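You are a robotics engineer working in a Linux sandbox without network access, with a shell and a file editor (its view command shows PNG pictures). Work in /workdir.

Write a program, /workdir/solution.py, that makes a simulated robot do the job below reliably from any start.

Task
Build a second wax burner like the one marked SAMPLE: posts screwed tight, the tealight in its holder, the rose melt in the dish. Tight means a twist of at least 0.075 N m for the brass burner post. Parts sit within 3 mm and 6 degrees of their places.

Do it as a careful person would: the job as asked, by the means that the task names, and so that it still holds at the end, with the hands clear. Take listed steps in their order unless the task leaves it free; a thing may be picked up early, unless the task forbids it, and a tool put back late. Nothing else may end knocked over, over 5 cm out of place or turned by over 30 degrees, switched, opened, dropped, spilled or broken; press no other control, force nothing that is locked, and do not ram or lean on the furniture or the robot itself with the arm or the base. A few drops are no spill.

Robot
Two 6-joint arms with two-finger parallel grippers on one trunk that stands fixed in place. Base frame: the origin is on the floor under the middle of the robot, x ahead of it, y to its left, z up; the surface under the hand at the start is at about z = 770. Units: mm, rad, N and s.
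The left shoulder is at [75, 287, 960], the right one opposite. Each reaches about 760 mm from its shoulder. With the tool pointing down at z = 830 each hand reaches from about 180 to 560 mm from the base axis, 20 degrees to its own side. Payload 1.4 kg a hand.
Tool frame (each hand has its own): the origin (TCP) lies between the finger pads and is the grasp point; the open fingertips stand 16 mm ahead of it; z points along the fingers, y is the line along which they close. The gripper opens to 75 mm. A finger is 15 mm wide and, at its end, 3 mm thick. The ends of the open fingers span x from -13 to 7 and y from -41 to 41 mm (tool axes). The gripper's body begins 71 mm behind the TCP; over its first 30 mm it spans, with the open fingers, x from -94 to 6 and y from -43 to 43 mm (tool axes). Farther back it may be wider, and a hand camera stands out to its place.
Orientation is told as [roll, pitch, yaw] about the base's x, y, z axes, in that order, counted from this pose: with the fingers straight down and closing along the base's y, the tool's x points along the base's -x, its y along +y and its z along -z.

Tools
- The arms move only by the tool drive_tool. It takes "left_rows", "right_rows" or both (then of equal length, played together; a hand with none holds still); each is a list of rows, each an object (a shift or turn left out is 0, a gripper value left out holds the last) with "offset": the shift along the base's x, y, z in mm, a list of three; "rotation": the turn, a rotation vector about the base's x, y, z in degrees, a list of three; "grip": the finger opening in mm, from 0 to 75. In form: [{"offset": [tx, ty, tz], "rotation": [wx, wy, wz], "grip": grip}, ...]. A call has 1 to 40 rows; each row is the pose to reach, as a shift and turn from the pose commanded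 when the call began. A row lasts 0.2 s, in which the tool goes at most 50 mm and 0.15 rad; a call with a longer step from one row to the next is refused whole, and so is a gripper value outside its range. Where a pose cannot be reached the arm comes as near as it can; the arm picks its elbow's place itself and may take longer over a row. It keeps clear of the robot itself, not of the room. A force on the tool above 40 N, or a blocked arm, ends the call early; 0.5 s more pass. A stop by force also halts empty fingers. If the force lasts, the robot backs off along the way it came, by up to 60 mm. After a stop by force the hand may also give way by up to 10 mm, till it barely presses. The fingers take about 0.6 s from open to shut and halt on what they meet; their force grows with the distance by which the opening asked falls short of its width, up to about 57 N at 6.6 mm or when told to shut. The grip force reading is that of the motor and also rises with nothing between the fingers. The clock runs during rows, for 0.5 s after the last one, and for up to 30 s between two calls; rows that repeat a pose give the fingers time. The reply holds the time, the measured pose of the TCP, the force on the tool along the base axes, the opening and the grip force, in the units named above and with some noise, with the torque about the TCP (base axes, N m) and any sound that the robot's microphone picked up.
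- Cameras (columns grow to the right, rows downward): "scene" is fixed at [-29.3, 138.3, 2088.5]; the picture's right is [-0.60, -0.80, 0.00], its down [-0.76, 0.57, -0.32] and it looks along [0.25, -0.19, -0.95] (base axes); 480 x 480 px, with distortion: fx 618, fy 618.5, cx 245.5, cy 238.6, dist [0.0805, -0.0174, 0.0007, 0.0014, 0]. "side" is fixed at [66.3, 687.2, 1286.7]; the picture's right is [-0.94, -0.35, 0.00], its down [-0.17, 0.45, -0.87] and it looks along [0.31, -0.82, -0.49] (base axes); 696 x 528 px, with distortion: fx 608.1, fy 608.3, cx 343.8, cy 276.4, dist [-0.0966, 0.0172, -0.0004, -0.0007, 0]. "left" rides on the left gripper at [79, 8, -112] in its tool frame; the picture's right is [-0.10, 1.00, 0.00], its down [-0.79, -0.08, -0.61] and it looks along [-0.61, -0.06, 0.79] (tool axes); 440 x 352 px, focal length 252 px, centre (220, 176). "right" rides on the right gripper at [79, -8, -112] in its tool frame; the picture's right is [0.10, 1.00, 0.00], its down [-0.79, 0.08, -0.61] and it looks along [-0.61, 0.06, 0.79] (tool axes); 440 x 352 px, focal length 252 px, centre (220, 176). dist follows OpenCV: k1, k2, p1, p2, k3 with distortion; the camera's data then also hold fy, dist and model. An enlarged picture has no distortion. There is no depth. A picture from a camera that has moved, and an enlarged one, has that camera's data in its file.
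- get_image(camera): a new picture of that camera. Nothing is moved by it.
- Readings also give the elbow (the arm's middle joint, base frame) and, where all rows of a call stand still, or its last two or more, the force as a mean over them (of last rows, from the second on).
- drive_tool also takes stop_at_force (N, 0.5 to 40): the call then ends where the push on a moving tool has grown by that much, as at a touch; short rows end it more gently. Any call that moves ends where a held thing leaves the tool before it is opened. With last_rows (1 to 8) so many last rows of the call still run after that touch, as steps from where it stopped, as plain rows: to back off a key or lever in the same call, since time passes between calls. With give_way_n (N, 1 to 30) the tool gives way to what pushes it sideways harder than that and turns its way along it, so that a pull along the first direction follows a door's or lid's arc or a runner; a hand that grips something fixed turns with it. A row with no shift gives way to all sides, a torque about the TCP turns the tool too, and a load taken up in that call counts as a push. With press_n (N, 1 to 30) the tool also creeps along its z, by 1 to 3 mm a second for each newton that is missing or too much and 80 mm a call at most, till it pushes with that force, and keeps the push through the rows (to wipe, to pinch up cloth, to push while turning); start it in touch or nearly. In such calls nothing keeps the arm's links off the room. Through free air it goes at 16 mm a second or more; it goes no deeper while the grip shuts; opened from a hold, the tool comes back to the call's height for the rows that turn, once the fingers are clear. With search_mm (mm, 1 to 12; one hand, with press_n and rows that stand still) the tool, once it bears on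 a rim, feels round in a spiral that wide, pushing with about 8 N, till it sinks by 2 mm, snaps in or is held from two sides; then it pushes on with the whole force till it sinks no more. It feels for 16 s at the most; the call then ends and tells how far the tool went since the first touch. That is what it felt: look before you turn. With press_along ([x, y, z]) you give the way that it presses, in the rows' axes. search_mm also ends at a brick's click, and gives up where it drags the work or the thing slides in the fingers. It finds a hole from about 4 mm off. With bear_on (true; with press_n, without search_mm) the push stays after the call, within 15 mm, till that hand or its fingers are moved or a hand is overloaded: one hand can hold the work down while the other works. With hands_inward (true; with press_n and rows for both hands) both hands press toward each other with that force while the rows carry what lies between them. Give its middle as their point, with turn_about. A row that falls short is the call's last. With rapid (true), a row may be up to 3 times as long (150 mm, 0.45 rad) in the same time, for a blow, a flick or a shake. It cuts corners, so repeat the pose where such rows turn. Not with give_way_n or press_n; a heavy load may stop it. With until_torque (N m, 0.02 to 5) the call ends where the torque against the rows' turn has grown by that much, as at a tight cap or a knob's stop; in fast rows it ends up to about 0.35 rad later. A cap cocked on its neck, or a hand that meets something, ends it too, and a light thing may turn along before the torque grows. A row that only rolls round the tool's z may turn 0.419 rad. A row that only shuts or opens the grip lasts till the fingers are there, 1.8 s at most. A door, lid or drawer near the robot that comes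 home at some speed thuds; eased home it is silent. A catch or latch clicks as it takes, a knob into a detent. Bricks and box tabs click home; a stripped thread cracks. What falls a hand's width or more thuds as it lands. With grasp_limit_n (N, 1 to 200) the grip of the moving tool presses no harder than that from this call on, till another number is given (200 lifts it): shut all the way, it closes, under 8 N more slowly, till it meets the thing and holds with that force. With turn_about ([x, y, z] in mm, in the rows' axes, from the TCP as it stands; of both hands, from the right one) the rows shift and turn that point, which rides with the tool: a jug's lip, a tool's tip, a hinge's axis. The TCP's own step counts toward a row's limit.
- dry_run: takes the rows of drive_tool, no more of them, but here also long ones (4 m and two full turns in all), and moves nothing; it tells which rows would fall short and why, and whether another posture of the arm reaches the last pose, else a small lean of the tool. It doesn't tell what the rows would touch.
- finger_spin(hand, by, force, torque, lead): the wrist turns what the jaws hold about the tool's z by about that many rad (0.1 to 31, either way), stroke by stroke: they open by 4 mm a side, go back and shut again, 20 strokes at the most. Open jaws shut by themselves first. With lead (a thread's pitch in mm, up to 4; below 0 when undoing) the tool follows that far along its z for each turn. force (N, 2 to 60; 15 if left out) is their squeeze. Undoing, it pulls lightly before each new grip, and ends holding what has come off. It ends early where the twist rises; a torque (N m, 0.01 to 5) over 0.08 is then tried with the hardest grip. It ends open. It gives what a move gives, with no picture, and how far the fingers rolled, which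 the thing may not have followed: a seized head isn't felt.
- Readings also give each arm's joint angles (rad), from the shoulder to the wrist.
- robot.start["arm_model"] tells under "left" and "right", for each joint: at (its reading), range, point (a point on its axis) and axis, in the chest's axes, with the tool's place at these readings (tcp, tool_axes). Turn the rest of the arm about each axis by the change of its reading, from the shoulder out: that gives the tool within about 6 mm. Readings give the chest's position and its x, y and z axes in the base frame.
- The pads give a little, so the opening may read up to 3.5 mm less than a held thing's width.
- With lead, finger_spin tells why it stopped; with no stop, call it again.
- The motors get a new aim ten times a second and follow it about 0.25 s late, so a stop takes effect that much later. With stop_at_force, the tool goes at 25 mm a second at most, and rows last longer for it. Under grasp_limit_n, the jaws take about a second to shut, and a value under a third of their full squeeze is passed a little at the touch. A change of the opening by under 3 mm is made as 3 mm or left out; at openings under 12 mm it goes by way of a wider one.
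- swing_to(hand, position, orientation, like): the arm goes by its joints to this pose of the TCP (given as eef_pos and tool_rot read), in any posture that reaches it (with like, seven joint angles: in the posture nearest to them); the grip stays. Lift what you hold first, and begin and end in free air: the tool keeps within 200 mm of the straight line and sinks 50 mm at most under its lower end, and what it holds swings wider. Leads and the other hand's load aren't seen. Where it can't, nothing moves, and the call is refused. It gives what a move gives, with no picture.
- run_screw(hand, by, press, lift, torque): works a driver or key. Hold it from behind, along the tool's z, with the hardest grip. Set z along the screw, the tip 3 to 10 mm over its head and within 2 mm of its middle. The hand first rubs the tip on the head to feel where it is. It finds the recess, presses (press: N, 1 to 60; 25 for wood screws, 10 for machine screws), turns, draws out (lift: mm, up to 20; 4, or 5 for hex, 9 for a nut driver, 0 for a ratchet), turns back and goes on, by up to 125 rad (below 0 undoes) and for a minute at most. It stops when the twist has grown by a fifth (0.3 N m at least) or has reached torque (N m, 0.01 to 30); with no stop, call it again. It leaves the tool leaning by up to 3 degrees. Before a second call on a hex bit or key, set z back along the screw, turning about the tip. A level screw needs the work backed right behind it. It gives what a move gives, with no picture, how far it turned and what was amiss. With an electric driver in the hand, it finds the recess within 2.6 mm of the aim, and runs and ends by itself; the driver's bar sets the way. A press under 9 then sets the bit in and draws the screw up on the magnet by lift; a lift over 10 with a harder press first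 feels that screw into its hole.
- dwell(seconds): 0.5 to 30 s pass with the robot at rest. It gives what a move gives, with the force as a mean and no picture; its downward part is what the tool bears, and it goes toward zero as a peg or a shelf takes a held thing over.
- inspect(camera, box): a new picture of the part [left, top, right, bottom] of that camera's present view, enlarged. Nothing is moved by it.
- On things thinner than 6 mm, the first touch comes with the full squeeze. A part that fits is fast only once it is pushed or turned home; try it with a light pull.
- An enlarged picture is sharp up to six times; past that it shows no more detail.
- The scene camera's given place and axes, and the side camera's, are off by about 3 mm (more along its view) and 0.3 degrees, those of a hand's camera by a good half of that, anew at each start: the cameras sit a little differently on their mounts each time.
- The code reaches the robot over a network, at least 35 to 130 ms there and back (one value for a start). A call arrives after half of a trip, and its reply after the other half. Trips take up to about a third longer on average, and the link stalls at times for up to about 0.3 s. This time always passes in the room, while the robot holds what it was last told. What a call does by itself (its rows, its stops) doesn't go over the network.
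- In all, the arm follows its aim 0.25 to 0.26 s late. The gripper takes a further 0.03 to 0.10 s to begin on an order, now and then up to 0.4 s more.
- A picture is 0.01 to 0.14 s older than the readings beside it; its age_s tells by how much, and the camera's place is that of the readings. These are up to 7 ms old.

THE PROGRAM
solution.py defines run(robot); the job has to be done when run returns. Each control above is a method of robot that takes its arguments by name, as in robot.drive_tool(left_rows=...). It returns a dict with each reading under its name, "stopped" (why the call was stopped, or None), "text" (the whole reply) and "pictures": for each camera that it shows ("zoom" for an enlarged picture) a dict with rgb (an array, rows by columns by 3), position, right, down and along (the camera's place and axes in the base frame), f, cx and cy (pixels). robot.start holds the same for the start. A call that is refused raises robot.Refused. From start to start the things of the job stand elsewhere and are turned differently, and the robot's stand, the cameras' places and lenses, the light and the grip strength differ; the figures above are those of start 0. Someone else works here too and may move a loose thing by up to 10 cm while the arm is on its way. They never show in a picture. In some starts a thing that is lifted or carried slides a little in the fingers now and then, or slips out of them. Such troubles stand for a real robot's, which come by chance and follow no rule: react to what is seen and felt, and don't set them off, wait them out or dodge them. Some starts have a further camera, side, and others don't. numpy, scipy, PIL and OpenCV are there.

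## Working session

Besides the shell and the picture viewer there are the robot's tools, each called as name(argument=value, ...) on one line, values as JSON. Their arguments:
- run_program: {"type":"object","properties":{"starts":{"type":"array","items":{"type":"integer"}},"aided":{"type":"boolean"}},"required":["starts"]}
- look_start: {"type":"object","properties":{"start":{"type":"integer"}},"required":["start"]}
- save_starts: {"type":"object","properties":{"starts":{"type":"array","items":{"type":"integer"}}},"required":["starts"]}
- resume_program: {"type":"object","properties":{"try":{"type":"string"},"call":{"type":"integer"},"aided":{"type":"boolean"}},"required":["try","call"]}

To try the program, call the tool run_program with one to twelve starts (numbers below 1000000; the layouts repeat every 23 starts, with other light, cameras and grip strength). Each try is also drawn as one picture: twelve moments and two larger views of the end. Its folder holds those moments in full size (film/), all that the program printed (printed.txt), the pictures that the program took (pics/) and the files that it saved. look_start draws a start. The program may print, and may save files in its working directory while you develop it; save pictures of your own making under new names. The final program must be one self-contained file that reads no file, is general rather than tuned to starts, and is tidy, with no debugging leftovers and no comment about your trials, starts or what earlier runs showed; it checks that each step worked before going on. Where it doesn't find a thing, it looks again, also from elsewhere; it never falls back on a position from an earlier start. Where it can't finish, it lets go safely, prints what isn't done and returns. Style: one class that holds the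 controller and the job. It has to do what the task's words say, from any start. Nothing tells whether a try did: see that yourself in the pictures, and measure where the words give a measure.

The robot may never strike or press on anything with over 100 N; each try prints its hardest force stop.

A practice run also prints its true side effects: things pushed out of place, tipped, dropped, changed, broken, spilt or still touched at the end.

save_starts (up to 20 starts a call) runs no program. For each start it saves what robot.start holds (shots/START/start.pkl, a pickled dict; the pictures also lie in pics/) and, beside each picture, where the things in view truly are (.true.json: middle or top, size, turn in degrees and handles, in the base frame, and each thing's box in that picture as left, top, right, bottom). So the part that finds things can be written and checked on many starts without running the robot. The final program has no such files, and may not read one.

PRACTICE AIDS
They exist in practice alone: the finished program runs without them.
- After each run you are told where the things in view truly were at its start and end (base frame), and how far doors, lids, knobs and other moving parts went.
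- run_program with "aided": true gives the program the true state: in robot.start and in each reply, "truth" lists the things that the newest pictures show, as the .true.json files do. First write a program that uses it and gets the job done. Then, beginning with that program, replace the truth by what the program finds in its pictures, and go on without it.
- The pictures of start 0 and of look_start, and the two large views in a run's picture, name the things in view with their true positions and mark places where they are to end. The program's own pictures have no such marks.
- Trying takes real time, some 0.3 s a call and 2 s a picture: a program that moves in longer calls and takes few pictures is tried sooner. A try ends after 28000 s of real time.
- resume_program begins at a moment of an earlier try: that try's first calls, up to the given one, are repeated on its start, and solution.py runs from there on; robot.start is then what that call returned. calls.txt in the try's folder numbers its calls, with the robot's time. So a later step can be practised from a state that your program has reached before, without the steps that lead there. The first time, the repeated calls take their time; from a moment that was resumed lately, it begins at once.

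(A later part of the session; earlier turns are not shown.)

run_program(starts=[238,244,256,257,259,260,266,269,270,271,272,274], aided=true)

```text
start 238: the program ran to its end; ended at 1641 s after 758 calls; force stops 0; side effects: none; picture: runs/036_start238/film.png
truly, at the start (base frame, mm): slate burner base middle [412.0, -28.0, 784.0], turned -88.0 degrees; tealight holder middle [284.0, -23.0, 777.0], turned -58.0 degrees; tealight middle [319.0, -313.0, 778.0], turned -120.0 degrees; wooden burner ring middle [404.0, -193.0, 776.0], turned -85.0 degrees; melting dish middle [561.0, -73.0, 782.0], turned 59.0 degrees; wax rose melt middle [443.0, 163.0, 787.0], turned 131.0 degrees; brass burner post middle [581.0, 198.0, 824.0], turned -117.0 degrees; brass burner post middle [556.0, 150.0, 824.0], turned -117.0 degrees; brass burner post middle [531.0, 101.0, 824.0], turned -117.0 degrees; post block middle [556.0, 150.0, 781.0], turned -117.0 degrees; small candle box middle [628.0, 140.0, 1147.0], turned -95.0 degrees; small candle box middle [618.0, 230.0, 1147.0], turned -85.0 degrees; small candle box middle [618.0, 40.0, 1147.0], turned -92.0 degrees; sample wax burner middle [632.0, -230.0, 846.0], turned -90.0 degrees; small candle box middle [628.0, 320.0, 1147.0], turned -90.0 degrees; six-petal silicone mould middle [628.0, -400.0, 1119.0], turned 90.0 degrees
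truly, at the end (base frame, mm): slate burner base middle [360.0, 106.0, 784.0], turned -115.0 degrees; tealight holder middle [361.0, 106.0, 793.0], turned -81.0 degrees; tealight middle [494.0, 10.0, 778.0], turned -127.0 degrees; wooden burner ring middle [404.0, -193.0, 776.0], turned -85.0 degrees; melting dish middle [561.0, -73.0, 782.0], turned 59.0 degrees; wax rose melt middle [443.0, 163.0, 787.0], turned 131.0 degrees; brass burner post middle [323.0, 79.0, 838.0], turned -102.0 degrees; brass burner post middle [356.0, 152.0, 838.0], turned -144.0 degrees; brass burner post middle [402.0, 87.0, 838.0], turned 60.0 degrees; measuring jug middle [415.0, -582.0, 830.0], turned 70.0 degrees; six-petal silicone mould middle [628.0, -400.0, 1119.0], turned 90.0 degrees; nine-petal silicone mould middle [628.0, -510.0, 1119.0], turned 120.0 degrees; small candle box middle [628.0, 320.0, 1147.0], turned -90.0 degrees; small candle box middle [618.0, 230.0, 1147.0], turned -85.0 degrees; post block middle [546.0, 153.0, 781.0], turned -120.0 degrees; top hutch drawer middle [427.0, -300.0, 604.0], slid to 0.0 (shut 0.0, open 368.0)
truly, parts that move: top hutch drawer slides from 0 (shut) to 368 (open) mm: 0 at the start, 0 to 0 on the way, 0 at the end; left hutch door turns from 0 (shut) to 108 (open) degrees: 0 at the start, 0 to 0 on the way, 0 at the end; middle hutch drawer slides from 0 (shut) to 368 (open) mm: 0 at the start, 0 to 0 on the way, 0 at the end
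Stopped: the right hand is held up by something. Not done: the tealight, the ring, the dish, the rose

start 244: the program ran to its end; ended at 1972 s after 936 calls; force stops 0; side effects: none; picture: runs/036_start244/film.png
truly, at the start (base frame, mm): slate burner base middle [587.0, -173.0, 784.0], turned -94.0 degrees; tealight holder middle [438.0, -73.0, 777.0], turned 176.0 degrees; tealight middle [398.0, -217.0, 778.0], turned -78.0 degrees; wooden burner ring middle [440.0, -341.0, 776.0], turned -111.0 degrees; melting dish middle [319.0, 3.0, 782.0], turned -72.0 degrees; wax rose melt middle [402.0, 156.0, 787.0], turned -159.0 degrees; brass burner post middle [487.0, 155.0, 824.0], turned -92.0 degrees; brass burner post middle [485.0, 100.0, 824.0], turned -92.0 degrees; brass burner post middle [483.0, 45.0, 824.0], turned -92.0 degrees; small candle box middle [618.0, -60.0, 1147.0], turned -92.0 degrees; post block middle [485.0, 100.0, 781.0], turned -92.0 degrees; small candle box middle [628.0, 40.0, 1147.0], turned -95.0 degrees; sample wax burner middle [632.0, -330.0, 846.0], turned -90.0 degrees; small candle box middle [628.0, 220.0, 1147.0], turned -90.0 degrees
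truly, at the end (base frame, mm): slate burner base middle [347.0, -67.0, 784.0], turned -111.0 degrees; tealight holder middle [346.0, -67.0, 793.0], turned 131.0 degrees; tealight middle [346.0, -67.0, 799.0], turned 10.0 degrees; wooden burner ring middle [347.0, -67.0, 881.0], turned -111.0 degrees; melting dish middle [347.0, -68.0, 887.0], turned -74.0 degrees; wax rose melt middle [347.0, -68.0, 896.0], turned 170.0 degrees; brass burner post middle [340.0, -22.0, 838.0], turned 164.0 degrees; brass burner post middle [311.0, -96.0, 838.0], turned -124.0 degrees; brass burner post middle [390.0, -84.0, 838.0], turned 140.0 degrees; measuring jug middle [415.0, -682.0, 830.0], turned 70.0 degrees; six-petal silicone mould middle [628.0, -500.0, 1119.0], turned 90.0 degrees; top hutch drawer middle [427.0, -400.0, 604.0], slid to 0.0 (shut 0.0, open 368.0); sample wax burner middle [632.0, -330.0, 846.0], turned -90.0 degrees; post block middle [481.0, 101.0, 781.0], turned -92.0 degrees; small candle box middle [628.0, 220.0, 1147.0], turned -90.0 degrees; nine-petal silicone mould middle [628.0, -610.0, 1119.0], turned 120.0 degrees
truly, parts that move: top hutch drawer slides from 0 (shut) to 368 (open) mm: 0 at the start, 0 to 0 on the way, 0 at the end; left hutch door turns from 0 (shut) to 108 (open) degrees: 0 at the start, 0 to 0 on the way, 0 at the end; middle hutch drawer slides from 0 (shut) to 368 (open) mm: 0 at the start, 0 to 0 on the way, 0 at the end
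The wax burner is built.

start 256: the program ran to its end; ended at 2208 s after 1048 calls; force stops 0; side effects: none; picture: runs/036_start256/film.png
truly, at the start (base frame, mm): slate burner base middle [405.0, 9.0, 784.0], turned 179.0 degrees; tealight holder middle [547.0, 82.0, 777.0], turned 133.0 degrees; tealight middle [339.0, -244.0, 778.0], turned 130.0 degrees; wooden burner ring middle [462.0, -147.0, 776.0], turned -90.0 degrees; melting dish middle [336.0, 205.0, 782.0], turned 60.0 degrees; wax rose melt middle [472.0, 371.0, 787.0], turned -90.0 degrees; brass burner post middle [446.0, 248.0, 824.0], turned -88.0 degrees; brass burner post middle [449.0, 193.0, 824.0], turned -88.0 degrees; brass burner post middle [451.0, 138.0, 824.0], turned -88.0 degrees; post block middle [449.0, 193.0, 781.0], turned -88.0 degrees; small candle box middle [618.0, 90.0, 1147.0], turned -92.0 degrees; sample wax burner middle [632.0, -180.0, 846.0], turned -90.0 degrees; small candle box middle [628.0, 370.0, 1147.0], turned -90.0 degrees
truly, at the end (base frame, mm): slate burner base middle [345.0, 43.0, 784.0], turned 165.0 degrees; tealight holder middle [345.0, 43.0, 793.0], turned 78.0 degrees; tealight middle [345.0, 43.0, 799.0], turned 136.0 degrees; wooden burner ring middle [345.0, 43.0, 881.0], turned -76.0 degrees; melting dish middle [345.0, 42.0, 887.0], turned 34.0 degrees; wax rose melt middle [344.0, 42.0, 896.0], turned -141.0 degrees; brass burner post middle [389.0, 54.0, 838.0], turned 169.0 degrees; brass burner post middle [312.0, 76.0, 838.0], turned -132.0 degrees; brass burner post middle [332.0, -2.0, 838.0], turned -85.0 degrees; measuring jug middle [415.0, -532.0, 830.0], turned 70.0 degrees; post block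 middle [444.0, 192.0, 781.0], turned -86.0 degrees; small candle box middle [628.0, 370.0, 1147.0], turned -90.0 degrees; small candle box middle [618.0, 280.0, 1147.0], turned -85.0 degrees; top hutch drawer middle [427.0, -250.0, 604.0], slid to 0.0 (shut 0.0, open 368.0); small candle box middle [628.0, 190.0, 1147.0], turned -95.0 degrees
truly, parts that move: top hutch drawer slides from 0 (shut) to 368 (open) mm: 0 at the start, 0 to 0 on the way, 0 at the end; left hutch door turns from 0 (shut) to 108 (open) degrees: 0 at the start, 0 to 0 on the way, 0 at the end; middle hutch drawer slides from 0 (shut) to 368 (open) mm: 0 at the start, 0 to 0 on the way, 0 at the end
The wax burner is built.

start 257: the simulator could not run this start; take another

start 259: the program ran to its end; ended at 2086 s after 978 calls; force stops 0; side effects: none; picture: runs/036_start259/film.png
truly, at the start (base frame, mm): slate burner base middle [446.0, 17.0, 784.0], turned -114.0 degrees; tealight holder middle [407.0, -330.0, 777.0], turned -146.0 degrees; tealight middle [331.0, -119.0, 778.0], turned 130.0 degrees; wooden burner ring middle [455.0, -199.0, 776.0], turned -83.0 degrees; melting dish middle [306.0, 176.0, 782.0], turned 90.0 degrees; wax rose melt middle [547.0, 321.0, 787.0], turned -77.0 degrees; brass burner post middle [422.0, 283.0, 824.0], turned -79.0 degrees; brass burner post middle [432.0, 228.0, 824.0], turned -79.0 degrees; brass burner post middle [443.0, 174.0, 824.0], turned -79.0 degrees; post block middle [432.0, 228.0, 781.0], turned -79.0 degrees; small candle box middle [618.0, 280.0, 1147.0], turned -85.0 degrees; small candle box middle [628.0, 190.0, 1147.0], turned -95.0 degrees; small candle box middle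 [618.0, 90.0, 1147.0], turned -92.0 degrees; small candle box middle [628.0, 370.0, 1147.0], turned -90.0 degrees; sample wax burner middle [632.0, -180.0, 846.0], turned -90.0 degrees
truly, at the end (base frame, mm): slate burner base middle [357.0, 37.0, 784.0], turned -146.0 degrees; tealight holder middle [357.0, 37.0, 793.0], turned -119.0 degrees; tealight middle [356.0, 38.0, 799.0], turned -156.0 degrees; wooden burner ring middle [357.0, 37.0, 881.0], turned -26.0 degrees; melting dish middle [357.0, 36.0, 887.0], turned 94.0 degrees; wax rose melt middle [358.0, 34.0, 896.0], turned -117.0 degrees; brass burner post middle [377.0, 78.0, 838.0], turned -150.0 degrees; brass burner post middle [311.0, 34.0, 838.0], turned -100.0 degrees; brass burner post middle [383.0, -1.0, 838.0], turned -51.0 degrees; measuring jug middle [414.0, -533.0, 830.0], turned 70.0 degrees; post block middle [425.0, 228.0, 781.0], turned -80.0 degrees; six-petal silicone mould middle [628.0, -350.0, 1119.0], turned 90.0 degrees; small candle box middle [628.0, 370.0, 1147.0], turned -90.0 degrees; small candle box middle [618.0, 280.0, 1147.0], turned -85.0 degrees; top hutch drawer middle [427.0, -250.0, 604.0], slid to 0.0 (shut 0.0, open 368.0); small candle box middle [628.0, 190.0, 1147.0], turned -95.0 degrees
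truly, parts that move: top hutch drawer slides from 0 (shut) to 368 (open) mm: 0 at the start, 0 to 0 on the way, 0 at the end; left hutch door turns from 0 (shut) to 108 (open) degrees: 0 at the start, 0 to 0 on the way, 0 at the end; middle hutch drawer slides from 0 (shut) to 368 (open) mm: 0 at the start, 0 to 0 on the way, 0 at the end
Stopped: there is no free spot for the rose. Not done: the rose

start 260: the program ran to its end; ended at 2454 s after 1215 calls; force stops 0; side effects: none; picture: runs/036_start260/film.png
truly, at the start (base frame, mm): slate burner base middle [480.0, 51.0, 784.0], turned 120.0 degrees; tealight holder middle [310.0, -96.0, 777.0], turned -5.0 degrees; tealight middle [355.0, -219.0, 778.0], turned 91.0 degrees; wooden burner ring middle [465.0, -155.0, 776.0], turned -101.0 degrees; melting dish middle [337.0, 78.0, 782.0], turned -88.0 degrees; wax rose melt middle [433.0, 419.0, 787.0], turned -27.0 degrees; brass burner post middle [415.0, 313.0, 824.0], turned -69.0 degrees; brass burner post middle [434.0, 262.0, 824.0], turned -69.0 degrees; brass burner post middle [454.0, 210.0, 824.0], turned -69.0 degrees; post block middle [434.0, 262.0, 781.0], turned -69.0 degrees; small candle box middle [628.0, 240.0, 1147.0], turned -95.0 degrees; small candle box middle [618.0, 330.0, 1147.0], turned -85.0 degrees; small candle box middle [618.0, 140.0, 1147.0], turned -92.0 degrees; small candle box middle [628.0, 420.0, 1147.0], turned -90.0 degrees; sample wax burner middle [632.0, -130.0, 846.0], turned -90.0 degrees
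truly, at the end (base frame, mm): slate burner base middle [347.0, 36.0, 784.0], turned 40.0 degrees; tealight holder middle [347.0, 36.0, 793.0], turned -52.0 degrees; tealight middle [347.0, 37.0, 799.0], turned 81.0 degrees; wooden burner ring middle [347.0, 36.0, 881.0], turned -80.0 degrees; melting dish middle [347.0, 36.0, 887.0], turned -103.0 degrees; wax rose melt middle [349.0, 35.0, 896.0], turned -90.0 degrees; brass burner post middle [392.0, 44.0, 838.0], turned 160.0 degrees; brass burner post middle [317.0, 72.0, 838.0], turned -114.0 degrees; brass burner post middle [331.0, -7.0, 838.0], turned -83.0 degrees; measuring jug middle [415.0, -482.0, 830.0], turned 70.0 degrees; post block middle [427.0, 259.0, 781.0], turned -70.0 degrees; small candle box middle [618.0, 330.0, 1147.0], turned -85.0 degrees; small candle box middle [628.0, 420.0, 1147.0], turned -90.0 degrees; six-petal silicone mould middle [628.0, -300.0, 1119.0], turned 90.0 degrees; small candle box middle [628.0, 240.0, 1147.0], turned -95.0 degrees
truly, parts that move: top hutch drawer slides from 0 (shut) to 368 (open) mm: 0 at the start, 0 to 0 on the way, 0 at the end; left hutch door turns from 0 (shut) to 108 (open) degrees: 0 at the start, 0 to 0 on the way, 0 at the end; middle hutch drawer slides from 0 (shut) to 368 (open) mm: 0 at the start, 0 to 0 on the way, 0 at the end
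Stopped: there is no free spot for the rose. Not done: the rose

start 266: the program ran to its end; ended at 220 s after 146 calls; force stops 0; side effects: none; picture: runs/036_start266/film.png
truly, at the start (base frame, mm): slate burner base middle [547.0, 29.0, 784.0], turned -146.0 degrees; tealight holder middle [699.0, 18.0, 777.0], turned -93.0 degrees; tealight middle [470.0, -273.0, 778.0], turned -127.0 degrees; wooden burner ring middle [581.0, -214.0, 776.0], turned -4.0 degrees; melting dish middle [463.0, -151.0, 782.0], turned -1.0 degrees; wax rose melt middle [649.0, 271.0, 787.0], turned 84.0 degrees; brass burner post middle [524.0, 281.0, 824.0], turned -95.0 degrees; brass burner post middle [519.0, 226.0, 824.0], turned -95.0 degrees; brass burner post middle [515.0, 171.0, 824.0], turned -95.0 degrees; measuring jug middle [565.0, -532.0, 830.0], turned 70.0 degrees; post block middle [519.0, 226.0, 781.0], turned -95.0 degrees
truly, at the end (base frame, mm): slate burner base middle [547.0, 29.0, 784.0], turned -146.0 degrees; tealight holder middle [699.0, 18.0, 777.0], turned -93.0 degrees; tealight middle [463.0, -382.0, 778.0], turned -137.0 degrees; wooden burner ring middle [581.0, -214.0, 776.0], turned -4.0 degrees; melting dish middle [590.0, -355.0, 782.0], turned -26.0 degrees; wax rose melt middle [649.0, 271.0, 787.0], turned 84.0 degrees; brass burner post middle [524.0, 281.0, 824.0], turned -95.0 degrees; brass burner post middle [519.0, 226.0, 824.0], turned -95.0 degrees; brass burner post middle [515.0, 171.0, 824.0], turned -95.0 degrees; measuring jug middle [565.0, -532.0, 830.0], turned 70.0 degrees; post block middle [519.0, 226.0, 781.0], turned -95.0 degrees
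truly, parts that move: top hutch drawer slides from 0 (shut) to 368 (open) mm: 0 at the start, 0 to 0 on the way, 0 at the end; middle hutch drawer slides from 0 (shut) to 368 (open) mm: 0 at the start, 0 to 0 on the way, 0 at the end
Stopped: there is no free spot for the ring. Not done: making room for the work, measuring the arms at the work, the holder, post 1, post 2, post 3, the tealight, the ring, the dish, the rose

start 269: the program ran to its end; ended at 1826 s after 825 calls; force stops 0; side effects: none; picture: runs/036_start269/film.png
truly, at the start (base frame, mm): slate burner base middle [339.0, -46.0, 784.0], turned 24.0 degrees; tealight holder middle [513.0, -97.0, 777.0], turned 103.0 degrees; tealight middle [309.0, -249.0, 778.0], turned 154.0 degrees; wooden burner ring middle [429.0, -226.0, 776.0], turned -100.0 degrees; melting dish middle [344.0, 110.0, 782.0], turned -116.0 degrees; wax rose melt middle [342.0, 199.0, 787.0], turned 169.0 degrees; brass burner post middle [552.0, 156.0, 824.0], turned -106.0 degrees; brass burner post middle [537.0, 104.0, 824.0], turned -106.0 degrees; brass burner post middle [521.0, 51.0, 824.0], turned -106.0 degrees; sample wax burner middle [632.0, -230.0, 846.0], turned -90.0 degrees; small candle box middle [618.0, 40.0, 1147.0], turned -92.0 degrees; post block middle [537.0, 104.0, 781.0], turned -106.0 degrees; small candle box middle [628.0, 320.0, 1147.0], turned -90.0 degrees; six-petal silicone mould middle [628.0, -400.0, 1119.0], turned 90.0 degrees; top hutch drawer middle [427.0, -300.0, 604.0], slid to 0.0 (shut 0.0, open 368.0)
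truly, at the end (base frame, mm): slate burner base middle [316.0, -43.0, 784.0], turned -11.0 degrees; tealight holder middle [317.0, -43.0, 793.0], turned 91.0 degrees; tealight middle [317.0, -42.0, 799.0], turned -136.0 degrees; wooden burner ring middle [316.0, -43.0, 881.0], turned -131.0 degrees; melting dish middle [317.0, -44.0, 887.0], turned -126.0 degrees; wax rose melt middle [316.0, -45.0, 896.0], turned 133.0 degrees; brass burner post middle [273.0, -58.0, 838.0], turned -154.0 degrees; brass burner post middle [325.0, 2.0, 838.0], turned -173.0 degrees; brass burner post middle [351.0, -73.0, 838.0], turned -49.0 degrees; measuring jug middle [415.0, -582.0, 830.0], turned 70.0 degrees; six-petal silicone mould middle [628.0, -400.0, 1119.0], turned 90.0 degrees; nine-petal silicone mould middle [628.0, -510.0, 1119.0], turned 120.0 degrees; small candle box middle [628.0, 320.0, 1147.0], turned -90.0 degrees; small candle box middle [618.0, 230.0, 1147.0], turned -85.0 degrees; top hutch drawer middle [427.0, -300.0, 604.0], slid to 0.0 (shut 0.0, open 368.0); sample wax burner middle [632.0, -230.0, 846.0], turned -90.0 degrees
truly, parts that move: top hutch drawer slides from 0 (shut) to 368 (open) mm: 0 at the start, 0 to 0 on the way, 0 at the end; middle hutch drawer slides from 0 (shut) to 368 (open) mm: 0 at the start, 0 to 0 on the way, 0 at the end; left hutch door turns from 0 (shut) to 108 (open) degrees: 0 at the start, 0 to 0 on the way, 0 at the end
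The wax burner is built.

start 270: the simulator could not run this start; take another

start 271: the program ran to its end; ended at 3440 s after 1678 calls; force stops 0; side effects: none; picture: runs/036_start271/film.png
truly, at the start (base frame, mm): slate burner base middle [425.0, -53.0, 784.0], turned -17.0 degrees; tealight holder middle [318.0, -264.0, 777.0], turned -166.0 degrees; tealight middle [318.0, -191.0, 778.0], turned 127.0 degrees; wooden burner ring middle [434.0, -220.0, 776.0], turned 3.0 degrees; melting dish middle [283.0, -4.0, 782.0], turned -168.0 degrees; wax rose melt middle [512.0, 223.0, 787.0], turned 66.0 degrees; brass burner post middle [346.0, 250.0, 824.0], turned -69.0 degrees; brass burner post middle [365.0, 198.0, 824.0], turned -69.0 degrees; brass burner post middle [384.0, 147.0, 824.0], turned -69.0 degrees; post block middle [365.0, 198.0, 781.0], turned -69.0 degrees; small candle box middle [618.0, 230.0, 1147.0], turned -85.0 degrees; small candle box middle [618.0, 40.0, 1147.0], turned -92.0 degrees; small candle box middle [628.0, 140.0, 1147.0], turned -95.0 degrees; sample wax burner middle [632.0, -230.0, 846.0], turned -90.0 degrees; small candle box middle [628.0, 320.0, 1147.0], turned -90.0 degrees; six-petal silicone mould middle [628.0, -400.0, 1119.0], turned 90.0 degrees
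truly, at the end (base frame, mm): slate burner base middle [364.0, -54.0, 784.0], turned -28.0 degrees; tealight holder middle [364.0, -54.0, 793.0], turned -178.0 degrees; tealight middle [365.0, -54.0, 799.0], turned 179.0 degrees; wooden burner ring middle [363.0, -53.0, 881.0], turned 92.0 degrees; melting dish middle [362.0, -53.0, 887.0], turned 150.0 degrees; wax rose melt middle [362.0, -54.0, 896.0], turned 28.0 degrees; brass burner post middle [385.0, -13.0, 838.0], turned -147.0 degrees; brass burner post middle [318.0, -55.0, 838.0], turned -97.0 degrees; brass burner post middle [388.0, -93.0, 838.0], turned -21.0 degrees; measuring jug middle [414.0, -583.0, 830.0], turned 70.0 degrees; post block middle [360.0, 194.0, 781.0], turned -70.0 degrees; six-petal silicone mould middle [628.0, -400.0, 1119.0], turned 90.0 degrees; small candle box middle [628.0, 320.0, 1147.0], turned -90.0 degrees; nine-petal silicone mould middle [628.0, -510.0, 1119.0], turned 120.0 degrees; small candle box middle [618.0, 230.0, 1147.0], turned -85.0 degrees; top hutch drawer middle [427.0, -300.0, 604.0], slid to 0.0 (shut 0.0, open 368.0)
truly, parts that move: top hutch drawer slides from 0 (shut) to 368 (open) mm: 0 at the start, 0 to 0 on the way, 0 at the end; left hutch door turns from 0 (shut) to 108 (open) degrees: 0 at the start, 0 to 0 on the way, 0 at the end; middle hutch drawer slides from 0 (shut) to 368 (open) mm: 0 at the start, 0 to 0 on the way, 0 at the end
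Stopped: not found: ring. Not done: the rose

start 272: the program ran to its end; ended at 2394 s after 1160 calls; force stops 0; side effects: none; picture: runs/036_start272/film.png
truly, at the start (base frame, mm): slate burner base middle [461.0, 45.0, 784.0], turned -89.0 degrees; tealight holder middle [333.0, 82.0, 777.0], turned 93.0 degrees; tealight middle [436.0, -245.0, 778.0], turned -143.0 degrees; wooden burner ring middle [444.0, -103.0, 776.0], turned -88.0 degrees; melting dish middle [322.0, -5.0, 782.0], turned -124.0 degrees; wax rose melt middle [457.0, 387.0, 787.0], turned 134.0 degrees; brass burner post middle [418.0, 269.0, 824.0], turned -101.0 degrees; brass burner post middle [408.0, 215.0, 824.0], turned -101.0 degrees; brass burner post middle [398.0, 161.0, 824.0], turned -101.0 degrees; post block middle [408.0, 215.0, 781.0], turned -101.0 degrees; small candle box middle [618.0, 280.0, 1147.0], turned -85.0 degrees; small candle box middle [628.0, 190.0, 1147.0], turned -95.0 degrees; small candle box middle [618.0, 90.0, 1147.0], turned -92.0 degrees; small candle box middle [628.0, 370.0, 1147.0], turned -90.0 degrees; sample wax burner middle [632.0, -180.0, 846.0], turned -90.0 degrees
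truly, at the end (base frame, mm): slate burner base middle [345.0, 24.0, 784.0], turned -119.0 degrees; tealight holder middle [346.0, 24.0, 793.0], turned 73.0 degrees; tealight middle [346.0, 23.0, 799.0], turned -71.0 degrees; wooden burner ring middle [345.0, 23.0, 881.0], turned -119.0 degrees; melting dish middle [346.0, 24.0, 887.0], turned -163.0 degrees; wax rose melt middle [347.0, 23.0, 896.0], turned 91.0 degrees; brass burner post middle [306.0, 0.0, 838.0], turned -106.0 degrees; brass burner post middle [344.0, 70.0, 838.0], turned -137.0 degrees; brass burner post middle [385.0, 2.0, 838.0], turned -39.0 degrees; measuring jug middle [415.0, -532.0, 830.0], turned 70.0 degrees; post block middle [402.0, 215.0, 781.0], turned -101.0 degrees; six-petal silicone mould middle [628.0, -350.0, 1119.0], turned 90.0 degrees; small candle box middle [628.0, 370.0, 1147.0], turned -90.0 degrees; small candle box middle [618.0, 280.0, 1147.0], turned -85.0 degrees; top hutch drawer middle [427.0, -250.0, 604.0], slid to 0.0 (shut 0.0, open 368.0); small candle box middle [628.0, 190.0, 1147.0], turned -95.0 degrees
truly, parts that move: top hutch drawer slides from 0 (shut) to 368 (open) mm: 0 at the start, 0 to 0 on the way, 0 at the end; middle hutch drawer slides from 0 (shut) to 368 (open) mm: 0 at the start, 0 to 0 on the way, 0 at the end; left hutch door turns from 0 (shut) to 108 (open) degrees: 0 at the start, 0 to 0 on the way, 0 at the end
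Stopped: there is no free spot for the rose. Not done: the rose

start 274: the program ran to its end; ended at 1819 s after 843 calls; force stops 0; side effects: none; picture: runs/036_start274/film.png
truly, at the start (base frame, mm): slate burner base middle [504.0, -67.0, 784.0], turned -22.0 degrees; tealight holder middle [378.0, 92.0, 777.0], turned -75.0 degrees; tealight middle [349.0, -174.0, 778.0], turned 61.0 degrees; wooden burner ring middle [504.0, -319.0, 776.0], turned -82.0 degrees; melting dish middle [354.0, -63.0, 782.0], turned -91.0 degrees; wax rose melt middle [387.0, 246.0, 787.0], turned 171.0 degrees; brass burner post middle [513.0, 179.0, 824.0], turned -89.0 degrees; brass burner post middle [514.0, 124.0, 824.0], turned -89.0 degrees; brass burner post middle [514.0, 69.0, 824.0], turned -89.0 degrees; post block middle [514.0, 124.0, 781.0], turned -89.0 degrees; small candle box middle [668.0, -10.0, 1147.0], turned -92.0 degrees; sample wax burner middle [682.0, -280.0, 846.0], turned -90.0 degrees
truly, at the end (base frame, mm): slate burner base middle [386.0, -51.0, 784.0], turned -41.0 degrees; tealight holder middle [386.0, -51.0, 793.0], turned -106.0 degrees; tealight middle [386.0, -52.0, 799.0], turned 108.0 degrees; wooden burner ring middle [385.0, -51.0, 881.0], turned -41.0 degrees; melting dish middle [386.0, -52.0, 887.0], turned -75.0 degrees; wax rose melt middle [385.0, -51.0, 896.0], turned 107.0 degrees; brass burner post middle [416.0, -17.0, 838.0], turned -165.0 degrees; brass burner post middle [341.0, -42.0, 838.0], turned -104.0 degrees; brass burner post middle [401.0, -95.0, 838.0], turned -54.0 degrees; measuring jug middle [465.0, -632.0, 830.0], turned 70.0 degrees; post block middle [507.0,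 126.0, 781.0], turned -88.0 degrees; top hutch drawer middle [477.0, -350.0, 604.0], slid to 0.0 (shut 0.0, open 368.0)
truly, parts that move: top hutch drawer slides from 0 (shut) to 368 (open) mm: 0 at the start, 0 to 0 on the way, 0 at the end; left hutch door turns from 0 (shut) to 108 (open) degrees: 0 at the start, 0 to 0 on the way, 0 at the end; middle hutch drawer slides from 0 (shut) to 368 (open) mm: 0 at the start, 0 to 0 on the way, 0 at the end
The wax burner is built.
```

```bash
cd /workdir/dev; for r in 259 260 272 271; do echo == $r; ./lg ../runs/036_start$r | sed 's/array//g' | awk '/install rose/{f=1} f' | grep -v -E '^ *([~] |clasp)' | cut -c1-150 | head -24; done
```

```text
== 259
897 1928s install rose
897 1928s pick rose seat:dish
 . 900 l rose Mz -0.05 0.92 0.93 1.00 [-1. -0.8 0.2] 0.0
 . 904 l rose Mz -0.04 0.72 0.93 1.00 [-0.3 -0.8 0.4] 0.0
 plan left [542. 320. 798. -0. 35. 0.] [-35. -0. 38.] 29 
 h 911 rose [12.4 -0.2 25. ] ax [-0.57 0. -0.82] m1.00 lean 0.2 [-0.6 0.7 1.4] open 30.9
911 1954s put left seat:dish
 . 914 l ring Mz 0.01 0.59 0.59 0.81 [-0.2 0.9 -0. ] -55.1
 h 915 rose [12.4 -0.3 25. ] ax [-0.57 0. -0.82] m1.00 lean 0.5 [0.1 1.2 1.9] open 30.9
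 . 923 l ring Mz 0.0 0.56 0.56 0.83 [-0.3 -0.2 -0.3] -55.0
 h 924 rose [12.3 -0.3 24.9] ax [-0.57 0. -0.82] m0.96 lean 0.5 [0.1 0. 1.7] open 30.9
 lower 932 True [0.1 0.1 2.1] drop 0.0 [-0.4, -0.2, 1.7]
 . 940 l ring Mz 0.02 0.74 0.74 0.89 [-0.6 -0.6 -0.3] -55.6
 s 941 rose (([5. , 0.1, 0.1]), 0.1) [ 1.3 -1.9 -0.1]
 sits rose False
941 !!! install Trouble(the rose does not sit right)
941 2002s search 
 . 944 l rose Mz 0.02 None None None
 . 945 l rose Mz 0.02 None None None
945 2007s spot_fallen rose
 fallen 949 False
 . 952 l rose Mz -0.01 None None None
 . 953 l rose Mz -0.01 None None None
953 2018s spot_fallen rose
== 260
768 1672s install rose
768 1672s pick rose seat:dish
 . 771 l rose Mz -0.05 0.98 0.98 1.00 [-0.5 -1.2 -0. ] -0.0
 . 774 l rose Mz -0.02 0.91 0.91 1.00 [-0.8 -1.4 -0.1] -0.0
 plan left [431. 417. 799. 20. 15. -0.] [ 0. 0. 48.] 32 
 h 783 rose [ 5.7 0.2 28.4] ax [-0.26 -0. -0.97] m1.00 lean 0.3 [-0.5 -0.9 0.8] open 30.6
783 1697s put left seat:dish
 . 786 l ring Mz 0.02 0.64 0.64 0.80 [-0.8 -0. 0.2] -110.4
 h 787 rose [ 6.1 0. 30. ] ax [-0.26 -0. -0.96] m1.00 lean 0.3 [-1.7 0.8 2.7] open 30.2
 . 795 l ring Mz 0.0 0.69 0.69 0.77 [-0. 0.4 -0. ] -110.2
 h 796 rose [ 6. 0.1 29.9] ax [-0.26 -0. -0.96] m0.96 lean 0.1 [-0.6 1.5 2.1] open 30.2
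 lower 803 True [ 0.2 -0.4 2.8] drop 0.0 [0.4, -0.4, 0.2]
 . 810 l ring Mz 0.0 0.73 0.73 0.90 [-1.3 -0.4 0.3] -110.5
 s 811 rose (([1. , 2.6, 0. ]), 0.2) [-1.2 -1.5 0.4]
 sits rose False
811 !!! install Trouble(the rose does not sit right)
811 1742s search 
 . 814 l rose Mz -0.01 None None None
 . 815 l rose Mz -0.01 None None None
815 1746s spot_fallen rose
 fallen 819 False
 . 822 l rose Mz 0.07 None None None
 . 823 l rose Mz 0.07 None None None
823 1760s spot_fallen rose
== 272
885 1909s install rose
885 1909s pick rose seat:dish
 . 888 l rose Mz -0.01 0.98 0.98 1.00 [-1.2 -0.2 0. ] 0.0
 . 891 l rose Mz 0.01 0.96 0.96 1.00 [-1.5 -0.8 0.1] 0.0
 plan left [452. 386. 799. -0. 25. 0.] [ 0. 0. 48.] 30 
 h 898 rose [ 8.2 0.1 26. ] ax [-0.42 0. -0.91] m1.00 lean 0.3 [-1. -1.6 1.6] open 30.9
898 1932s put left seat:dish
 . 901 l ring Mz -0.04 0.63 0.63 0.79 [ 0.3 1.5 -0. ] -28.4
 h 902 rose [ 8.2 0.1 26.1] ax [-0.42 -0. -0.91] m1.00 lean 0.1 [-0.2 0.5 3.1] open 30.9
 . 906 l ring Mz 0.01 0.67 0.67 0.76 [ 1.2 1.4 -0.2] -28.2
 h 907 rose [ 8.2 0.1 25.9] ax [-0.42 -0. -0.91] m0.82 lean 0.3 [0.2 1.2 3.1] open 30.9
 lower 920 True [ 0.1 -1.5 2.8] drop 0.0 [1, -0.6, 1.1]
 . 928 l ring Mz -0.03 0.78 0.78 0.90 [1.1 1.5 0.6] -28.3
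 s 929 rose (([ 3.1, -0.1, 0. ]), 0.4) [1.9 0.5 0.7]
 sits rose False
929 !!! install Trouble(the rose does not sit right)
929 1983s search 
 . 932 l rose Mz 0.0 None None None
 . 933 l rose Mz 0.0 None None None
933 1987s spot_fallen rose
 fallen 939 False
 . 943 l rose Mz 0.01 None None None
 . 944 l rose Mz 0.01 None None None
944 2005s spot_fallen rose
== 271
810 1749s install rose
810 1749s pick rose seat:dish
 . 813 l rose Mz 0.03 0.82 0.98 1.00 [-0.5 1.2 0.2] -0.0
 . 816 l rose Mz 0.02 0.69 0.98 1.00 [-0.7 1.2 0.1] -0.0
 plan left [509. 225. 800. -10. 25. -0.] [-34. 6. 38.] 29 
 h 824 rose [ 8. 0.2 26.1] ax [-0.42 -0. -0.91] m1.00 lean 0.3 [-0.3 1.5 1. ] open 31.4
824 1773s put left seat:dish
 . 827 l ring Mz -0.03 0.55 0.55 0.75 [-1.5 0.8 -0.1] -58.7
 h 828 rose [ 8. 0.1 26. ] ax [-0.42 -0. -0.91] m0.98 lean 1.1 [ 0.7 -0. 0.6] open 31.4
 . 831 l ring Mz 0.03 0.54 0.54 0.77 [-0.3 0.8 -0.2] -57.4
 h 832 rose [ 8. 0.1 25.8] ax [-0.42 -0. -0.91] m1.00 lean 0.9 [1.3 1.3 1.1] open 31.4
 lower 842 True [ 0.4 -0.8 3.2] drop 0.0 [0.9, -0.2, 0.5]
 . 850 l ring Mz 0.01 None None None
850 !!! measure_seat Trouble(the ring is not where it was)
850 1814s search 
 . 853 l ring Mz 0.03 None None None
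 . 854 l ring Mz 0.03 None None None
854 1818s spot_fallen ring
 fallen 860 False
 . 864 l ring Mz 0.03 None None None
 . 865 l ring Mz 0.03 None None None
865 1839s spot_fallen ring
 fallen 871 False
 . 875 l ring Mz -0.02 None None None
```

```bash
cd /workdir/dev; ./brief 036_start238 | awk '/install tealight/{f=1} f' | head -40; ./brief 036_start266 | head -20; for r in 244 256 259 260 269 271 272 274; do echo == $r; ./brief 036_start$r | awk '/install rose/{exit} 1' | grep -E '!!!|STOP|fallen|False' | grep -v 'torque grew' | cut -c1-140; done
```

```text
608 1379s install tealight
608 1379s pick tealight seat:holder
 plan right [ 316. -315. 796. 40. 40. 0.] [ 0. 0. 48.] 2 
621 1402s put right seat:holder
639 !!! settle Trouble(the right hand is held up by something)
639 1442s install tealight
639 1442s put right seat:holder
655 !!! settle Trouble(the right hand is held up by something)
655 1474s install tealight
655 1474s put right seat:holder
673 !!! settle Trouble(the right hand is held up by something)
673 1503s install tealight
673 1503s put right seat:holder
688 !!! settle Trouble(the right hand is held up by something)
688 1525s install tealight
688 1525s put right seat:holder
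709 !!! settle Trouble(the right hand is held up by something)
709 1558s install tealight
709 1558s put right seat:holder
732 !!! settle Trouble(the right hand is held up by something)
PRINT Stopped: the right hand is held up by something. Not done: the tealight, the ring, the dish, the rose
732 1595s put right seat:[492.16 9.77]
 lower 752 True [-0. 0.1 2.3] drop 0.0 [0, -0.5, 0.9]
END 1640.7
== 036_start266
2 0s search 
43 63s search 
50 83s search 
87 140s draw_base_forward
87 140s set_aside dish 
87 140s pick dish seat:[ 589.59 -354.83]
 plan right [ 460. -153. 797. 20. 20. -0.] [ 0. 0. 48.] 32 
99 154s put right seat:[ 589.59 -354.83]
 lower 113 True [ 0.2 -0.2 2.1] drop 0.0 [2, 0.1, -0.6]
117 180s set_aside tealight 
117 180s pick tealight seat:[ 463.34 -381.08]
 plan right [ 471. -273. 796. 0. 6. 0.] [ 0. 0. 48.] 32 
130 196s put right seat:[ 463.34 -381.08]
 lower 140 True [ 0. -0.1 2.9] drop 0.0 [-1.6, 0.5, 0.1]
145 216s set_aside ring 
145 !!! set_aside Trouble(there is no free spot for the ring)
145 216s draw_base_forward
145 216s set_aside ring 
145 !!! set_aside Trouble(there is no free spot for the ring)
== 244
== 256
747 !!! settle Trouble(the right hand is held up by something)
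== 259
== 260
== 269
== 271
 STOP 707 stopped in row 4 (right hand): the held thing left the tool; the commanded pose is now the measured one [0.01, -0.06, 0.02] [0.6, 
707 !!! go Trouble(the right arm was stopped: stopped in row 4 (right hand): the held thing left the tool; the commanded pose is now the mea
== 272
 STOP 697 stopped in row 7 (right hand): the held thing left the tool; the commanded pose is now the measured one [0.04, 0.04, 0.03] [2.3, 0
697 !!! go Trouble(the right arm was stopped: stopped in row 7 (right hand): the held thing left the tool; the commanded pose is now the mea
 lower 863 False [ 0.9 -1. 2.7] drop 0.0 [1.1, -1.6, 1.9]
864 !!! put Trouble(the dish does not go into its place)
== 274
```

```bash
cd /workdir/dev; ls ../runs/036_start257 ../runs/036_start270 2>&1 | head; for r in 271 272; do echo == $r; ./lg ../runs/036_start$r | sed 's/array//g' | awk '/install ring/{f=1} /install rose/{exit} f' | grep -v -E '^ *([~.] )' | cut -c1-140 | head -60; done
```

```text
../runs/036_start257:
log.txt
pics
printed.txt
solution.py

../runs/036_start270:
log.txt
pics
printed.txt
== 271
695 1541s install ring
695 1541s pick ring seat:base
 plan right [ 405. -186. 787. 43. -0. 0.] [ 0. 0. 48.] 29 
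 clasp 702 ring 32.7
 h 706 ring [ -2.7 -42.7 17.5] ax [ 0. -0. -1.] m0.75 lean 0.4 [-1.1 0. -0.7] open 32.7
706 1561s put right seat:base
 STOP 707 stopped in row 4 (right hand): the held thing left the tool; the commanded pose is now the measured one [0.01, -0.06, 0.02] [0.6, 
707 !!! go Trouble(the right arm was stopped: stopped in row 4 (right hand): the held thing left the tool; the commanded pose is now the mea
708 1564s search 
716 1583s install ring
716 1583s pick ring seat:base
 plan right [ 404. -259. 788. -19. -0. -0.] [ 0. 0. 48.] 28 
 clasp 727 ring 32.7
 h 731 ring [-3.1 43.3 17.8] ax [ 0. -0. -1.] m0.65 lean 0.2 [-0.4 2. -0.8] open 32.7
731 1611s put right seat:base
 h 735 ring [-3.1 43.3 18. ] ax [-0. -0. -1.] m0.84 lean 0.1 [-1.1 1.6 0.4] open 32.7
 h 749 ring [-3.1 43.3 18. ] ax [-0. -0. -1.] m0.84 lean 0.4 [-1. 0.7 0.6] open 32.7
 press 758 miss [0.4 0.1] off [0.4 0. 0.1] m0.83 true [ 0. 1. 881.]
 lower 758 True [-0.8 -0.4 0.6] drop 0.0 [1.4, 0.5, -0.1]
 s 764 ring (([0.1, 0.1, 0.1]), 0.3) [-0.1 1.3 -0.3]
 sits ring True
764 1670s install dish
764 1670s pick dish seat:ring
 plan left [497. 116. 799. -20. 20. 0.] [-33. 12. 38.] 30 
 clasp 778 dish 61.1
 h 782 dish [ 6.7 0.1 29.3] ax [-0.34 -0.01 -0.94] m0.71 lean 0.4 [ 0.6 2.1 -0.3] open 61.1
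782 1703s put left seat:ring
 h 787 dish [ 6.7 0. 29.3] ax [-0.34 -0. -0.94] m0.71 lean 0.5 [ 1.2 1.1 -0.9] open 61.1
 h 796 dish [ 6.7 -0.1 29.3] ax [-0.34 -0. -0.94] m0.72 lean 0.2 [0.9 0.8 0.4] open 61.1
 press 804 miss [-1.1 1. ] off [-1. 0.8 -0.2] m0.76 true [ -2. 1. 887.]
 lower 804 True [ 0.3 0.8 -0.5] drop 0.0 [-1.5, -0.4, -1.1]
 s 810 dish (([-0.4, -0.1, -0.1]), 0.9) [-0.5 1.8 0.5]
 sits dish True
== 272
757 1649s install ring
757 1649s pick ring seat:base
 plan left [456. -61. 789. -19. 20. 0.] [ 0. 0. 48.] 29 
 clasp 766 ring 32.3
 h 770 ring [ 2.1 -43.3 18.1] ax [-0.34 0. -0.94] m0.76 lean 0.2 [ 1.3 -0.7 2. ] open 32.3
770 1677s put left seat:base
 h 774 ring [ 2. -43.5 18.2] ax [-0.34 0. -0.94] m0.91 lean 0.3 [ 1.2 -0.7 1. ] open 32.3
 h 779 ring [ 2.1 -43.4 18.2] ax [-0.34 0. -0.94] m0.88 lean 0.1 [1.8 0.7 1.4] open 32.3
 press 785 miss [0.4 0.4] off [ 0.4 0.3 -0.1] m0.85 true [ 0. 0. 881.]
 lower 785 True [-0.1 -1.1 0.3] drop 0.1 [-0.1, 0.1, 1.4]
 s 792 ring (([ 0. , 0.1, -0.1]), 0.1) [1.1 0.6 0.7]
 sits ring True
792 1717s install dish
792 1717s pick dish seat:ring
 plan left [ 318. -152. 797. -60. 20. 0.] [ 0. 0. 48.] 32 
 clasp 802 dish 61.3
 h 806 dish [ 5.6 -0.2 26.4] ax [-0.34 0. -0.94] m0.73 lean 0.4 [2.6 0.4 1.5] open 61.3
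806 1741s put left seat:ring
 h 812 dish [ 5.5 -0.2 26.4] ax [-0.34 0. -0.94] m0.74 lean 0.0 [ 1.3 -0.6 0.9] open 61.3
 h 820 dish [ 5.6 -0.2 26.4] ax [-0.34 0.01 -0.94] m0.76 lean 0.5 [1.6 0.8 0.4] open 61.3
 press 826 miss [ 3. -0.4] off [1.2 0.7 1.9] m0.75 true [ 2. 1. 889.]
 press 832 miss [ 2.6 -1.8] off [ 0.6 -0.5 2. ] m0.73 true [ 1. -1. 889.]
 press 838 miss [ 2.7 -1.6] off [ 0.7 -0.3 2.1] m0.73 true [ 1. 0. 889.]
 press 843 miss [ 2.2 -1.5] off [ 0.3 -0.3 2.1] m0.75 true [ 0. 0. 889.]
 press 848 miss [ 3. -0.9] off [1. 0.3 2.1] m0.76 true [ 1. 0. 889.]
 press 854 miss [ 1.7 -2.2] off [-0.2 -1. 2. ] m0.73 true [ 0. -2. 889.]
 press 858 miss [ 2.8 -1.1] off [1. 0. 1.9] m0.70 true [ 2. -1. 889.]
 press 863 miss [ 2.1 -1.9] off [ 0.2 -0.7 2. ] m0.77 true [ 1. -2. 889.]
 lower 863 False [ 0.9 -1. 2.7] drop 0.0 [1.1, -1.6, 1.9]
864 !!! put Trouble(the dish does not go into its place)
864 1876s install dish
864 1876s put left seat:ring
 h 868 dish [ 5.6 -0.3 26.3] ax [-0.34 0.01 -0.94] m0.72 lean 0.5 [0.6 1. 0.3] open 61.2
 h 873 dish [ 5.6 -0.2 26.3] ax [-0.34 0.01 -0.94] m0.71 lean 0.2 [0.7 0.9 0.6] open 61.2
 press 879 miss [ 0.6 -1.1] off [0.7 1.2 2. ] m0.85 true [ 1. 0. 889.]
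 lower 879 True [-1. -0.2 3. ] drop 0.0 [0.5, -0.2, 2.9]
 s 885 dish (([-0.1, 1.1, 0.2]), 0.2) [1.7 2.4 0.2]
 sits dish True
```

```bash
cd /workdir/dev; ./lg ../runs/036_start238 | sed 's/array//g' | awk '/install tealight/{f=1} f' | cut -c1-140 | head -20;  ./lg ../runs/036_start256 | sed 's/array//g' | awk '/install tealight/{f=1} /install ring/{exit} f' | cut -c1-140 | head -44; cat pk2.py | head -30
```

```text
608 1379s install tealight
608 1379s pick tealight seat:holder
 . 612 r tealight Mz -0.04 0.53 0.53 1.00 [2.3 2.6 0. ] -0.0
 ~ 614 z815 [-0.2 0.2 -1.2] [0.7, -0.6, 1.2]
 . 615 r tealight Mz -0.03 0.62 0.62 1.00 [1.8 1.9 0.2] -0.0
 ~ 616 z796 [ 0. -0. 0.1] [-0.3, -0.2, 1]
 plan right [ 316. -315. 796. 40. 40. 0.] [ 0. 0. 48.] 2 
 clasp 617 tealight 37.0
 h 621 tealight [11.1 0.2 22.3] ax [-0.63 0. -0.77] m0.83 lean 0.4 [0.6 2. 0.4] open 37.0
621 1402s put right seat:holder
 ~ 624 z929 [-0.1 -0.7 -0.6] [1.3, 1, 1.6]
 . 625 r base Mz 0.03 0.50 0.80 0.52 [-0.3 -0.8 1.4] -24.4
 h 626 tealight [11.2 0.2 22.2] ax [-0.64 0. -0.77] m0.87 lean 0.6 [0.5 1.4 0.7] open 37.0
 ~ 629 z928 [-0.2 -0.1 -0.8] [0.6, -0.8, 0.2]
 ~ 631 z866 [0.1 0.6 0.1] [1.5, 1.2, 0.9]
 . 632 r base Mz -0.01 0.81 0.81 0.62 [ 0.4 -0.5 0.6] -24.5
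 h 633 tealight [11.3 0.2 22.2] ax [-0.64 0.01 -0.77] m0.84 lean 0.3 [0.3 1. 0.9] open 37.0
 ~ 635 z865 [ 0.3 0.3 -0.1] [-1.5, -1.8, -0.1]
639 !!! settle Trouble(the right hand is held up by something)
639 1442s install tealight
860 1890s install tealight
860 1890s pick tealight seat:holder
 . 864 r tealight Mz 0.0 0.58 0.58 1.00 [ 0.8 1.2 -0. ] 0.0
 ~ 869 z816 [ 0.2 -0.4 -0.6] [1.4, 0.8, -0.1]
 . 870 r tealight Mz -0.02 0.61 0.61 1.00 [ 0.7 0.6 -0. ] 0.0
 ~ 875 z796 [0.4 0.1 0.8] [-0.1, -0.1, -0.3]
 plan right [ 340. -243. 797. 10. 2. 0.] [ 0. 0. 48.] 22 
 clasp 876 tealight 36.8
 h 880 tealight [ 2. 0.1 27.3] ax [-0.06 0. -1. ] m0.76 lean 1.0 [0.6 0. 0.4] open 36.8
880 1924s put right seat:holder
 ~ 883 z931 [-0.3 -0.8 0.1] [-2.1, -1.6, -0.4]
 . 884 r base Mz 0.02 0.83 0.83 0.72 [-0.3 1.1 0.7] 14.6
 h 885 tealight [ 2.1 0.1 27.5] ax [-0.06 0. -1. ] m0.93 lean 0.3 [-0.3 0.8 -0.2] open 36.8
 ~ 890 z931 [-0.2 0. 1.4] [5.1, 5.9, 2.2]
 ~ 891 z869 [-1. 0.1 -0.5] [5.6, 6, -0.3]
 . 892 r base Mz 0.02 0.83 0.83 0.80 [-0.1 0.9 0.8] 14.7
 h 893 tealight [ 2.1 0.1 27.5] ax [-0.06 0. -1. ] m0.99 lean 0.1 [-0.5 1.3 -0.3] open 36.8
 ~ 895 z869 [-0. 0.3 -0.6] [-0.5, -0.7, -1]
 ~ 896 z836 [0.5 0.6 1.8] [1.3, 1.5, 1.3]
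 . 897 r base Mz -0.03 0.85 0.85 0.78 [ 0.5 -0.1 0.7] 14.6
 h 898 tealight [ 2.1 0. 27.1] ax [-0.06 0. -1. ] m0.93 lean 0.7 [1.1 0.3 0.5] open 36.8
 ~ 899 z835 [-0.4 0.4 -0.3] [-4.3, -5.4, -0.3]
 ~ 902 z826 [0.6 0.3 0.4] [-0.7, 0, 0]
 ~ 903 z821 [ 0.2 0.1 -1.3] [0.7, 2.3, 0.1]
 lower 903 True [ 0.1 -0. 1.8] drop 1.1 [0.7, 2.3, 0.1]
 ~ 907 z823 [2. 1.7 3.6] [-1.9, -1.5, -0.5]
 . 909 r base Mz 0.0 0.78 0.78 0.94 [0.2 0.4 0.7] 14.6
 s 910 tealight (([0.8, 0.2, 1.7]), 1.6) [0.6 0.7 1.9]
 sits tealight True
from data import *
ims=[]; lab=[]
for a in sys.argv[1:]:
    run,cs=a.split(':'); L=shots(run)
    for c in map(int,cs.split(',')):
        e=shot(L,c); j,v=replay(e); tag=e['tag']; s=e.get('seen'); things=[]
        if 'things' in e: things=[(SHAPES[k],f) for k,f in e['things']]
        elif tag.startswith('held'): things=[(SHAPES[tag[5:]],v.tool@e['guess'])]
        elif tag: things=[(j.looks_of(j.parts[tag]) if tag in j.parts else SHAPES[tag],s.pose if s else e['guess'])]
        if 'seat' in e: things.append((SHAPES[e['seat'][0].split()[0]],e['seat'][1]))
        ims.append(cv2.resize(draw(v,things,1),(440,352))); lab.append(f"{run[-3:]} {c} {tag} {'%.2f'%s.score if s else ''}")
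show(ims,min(3,len(ims)),1.,lab)
```

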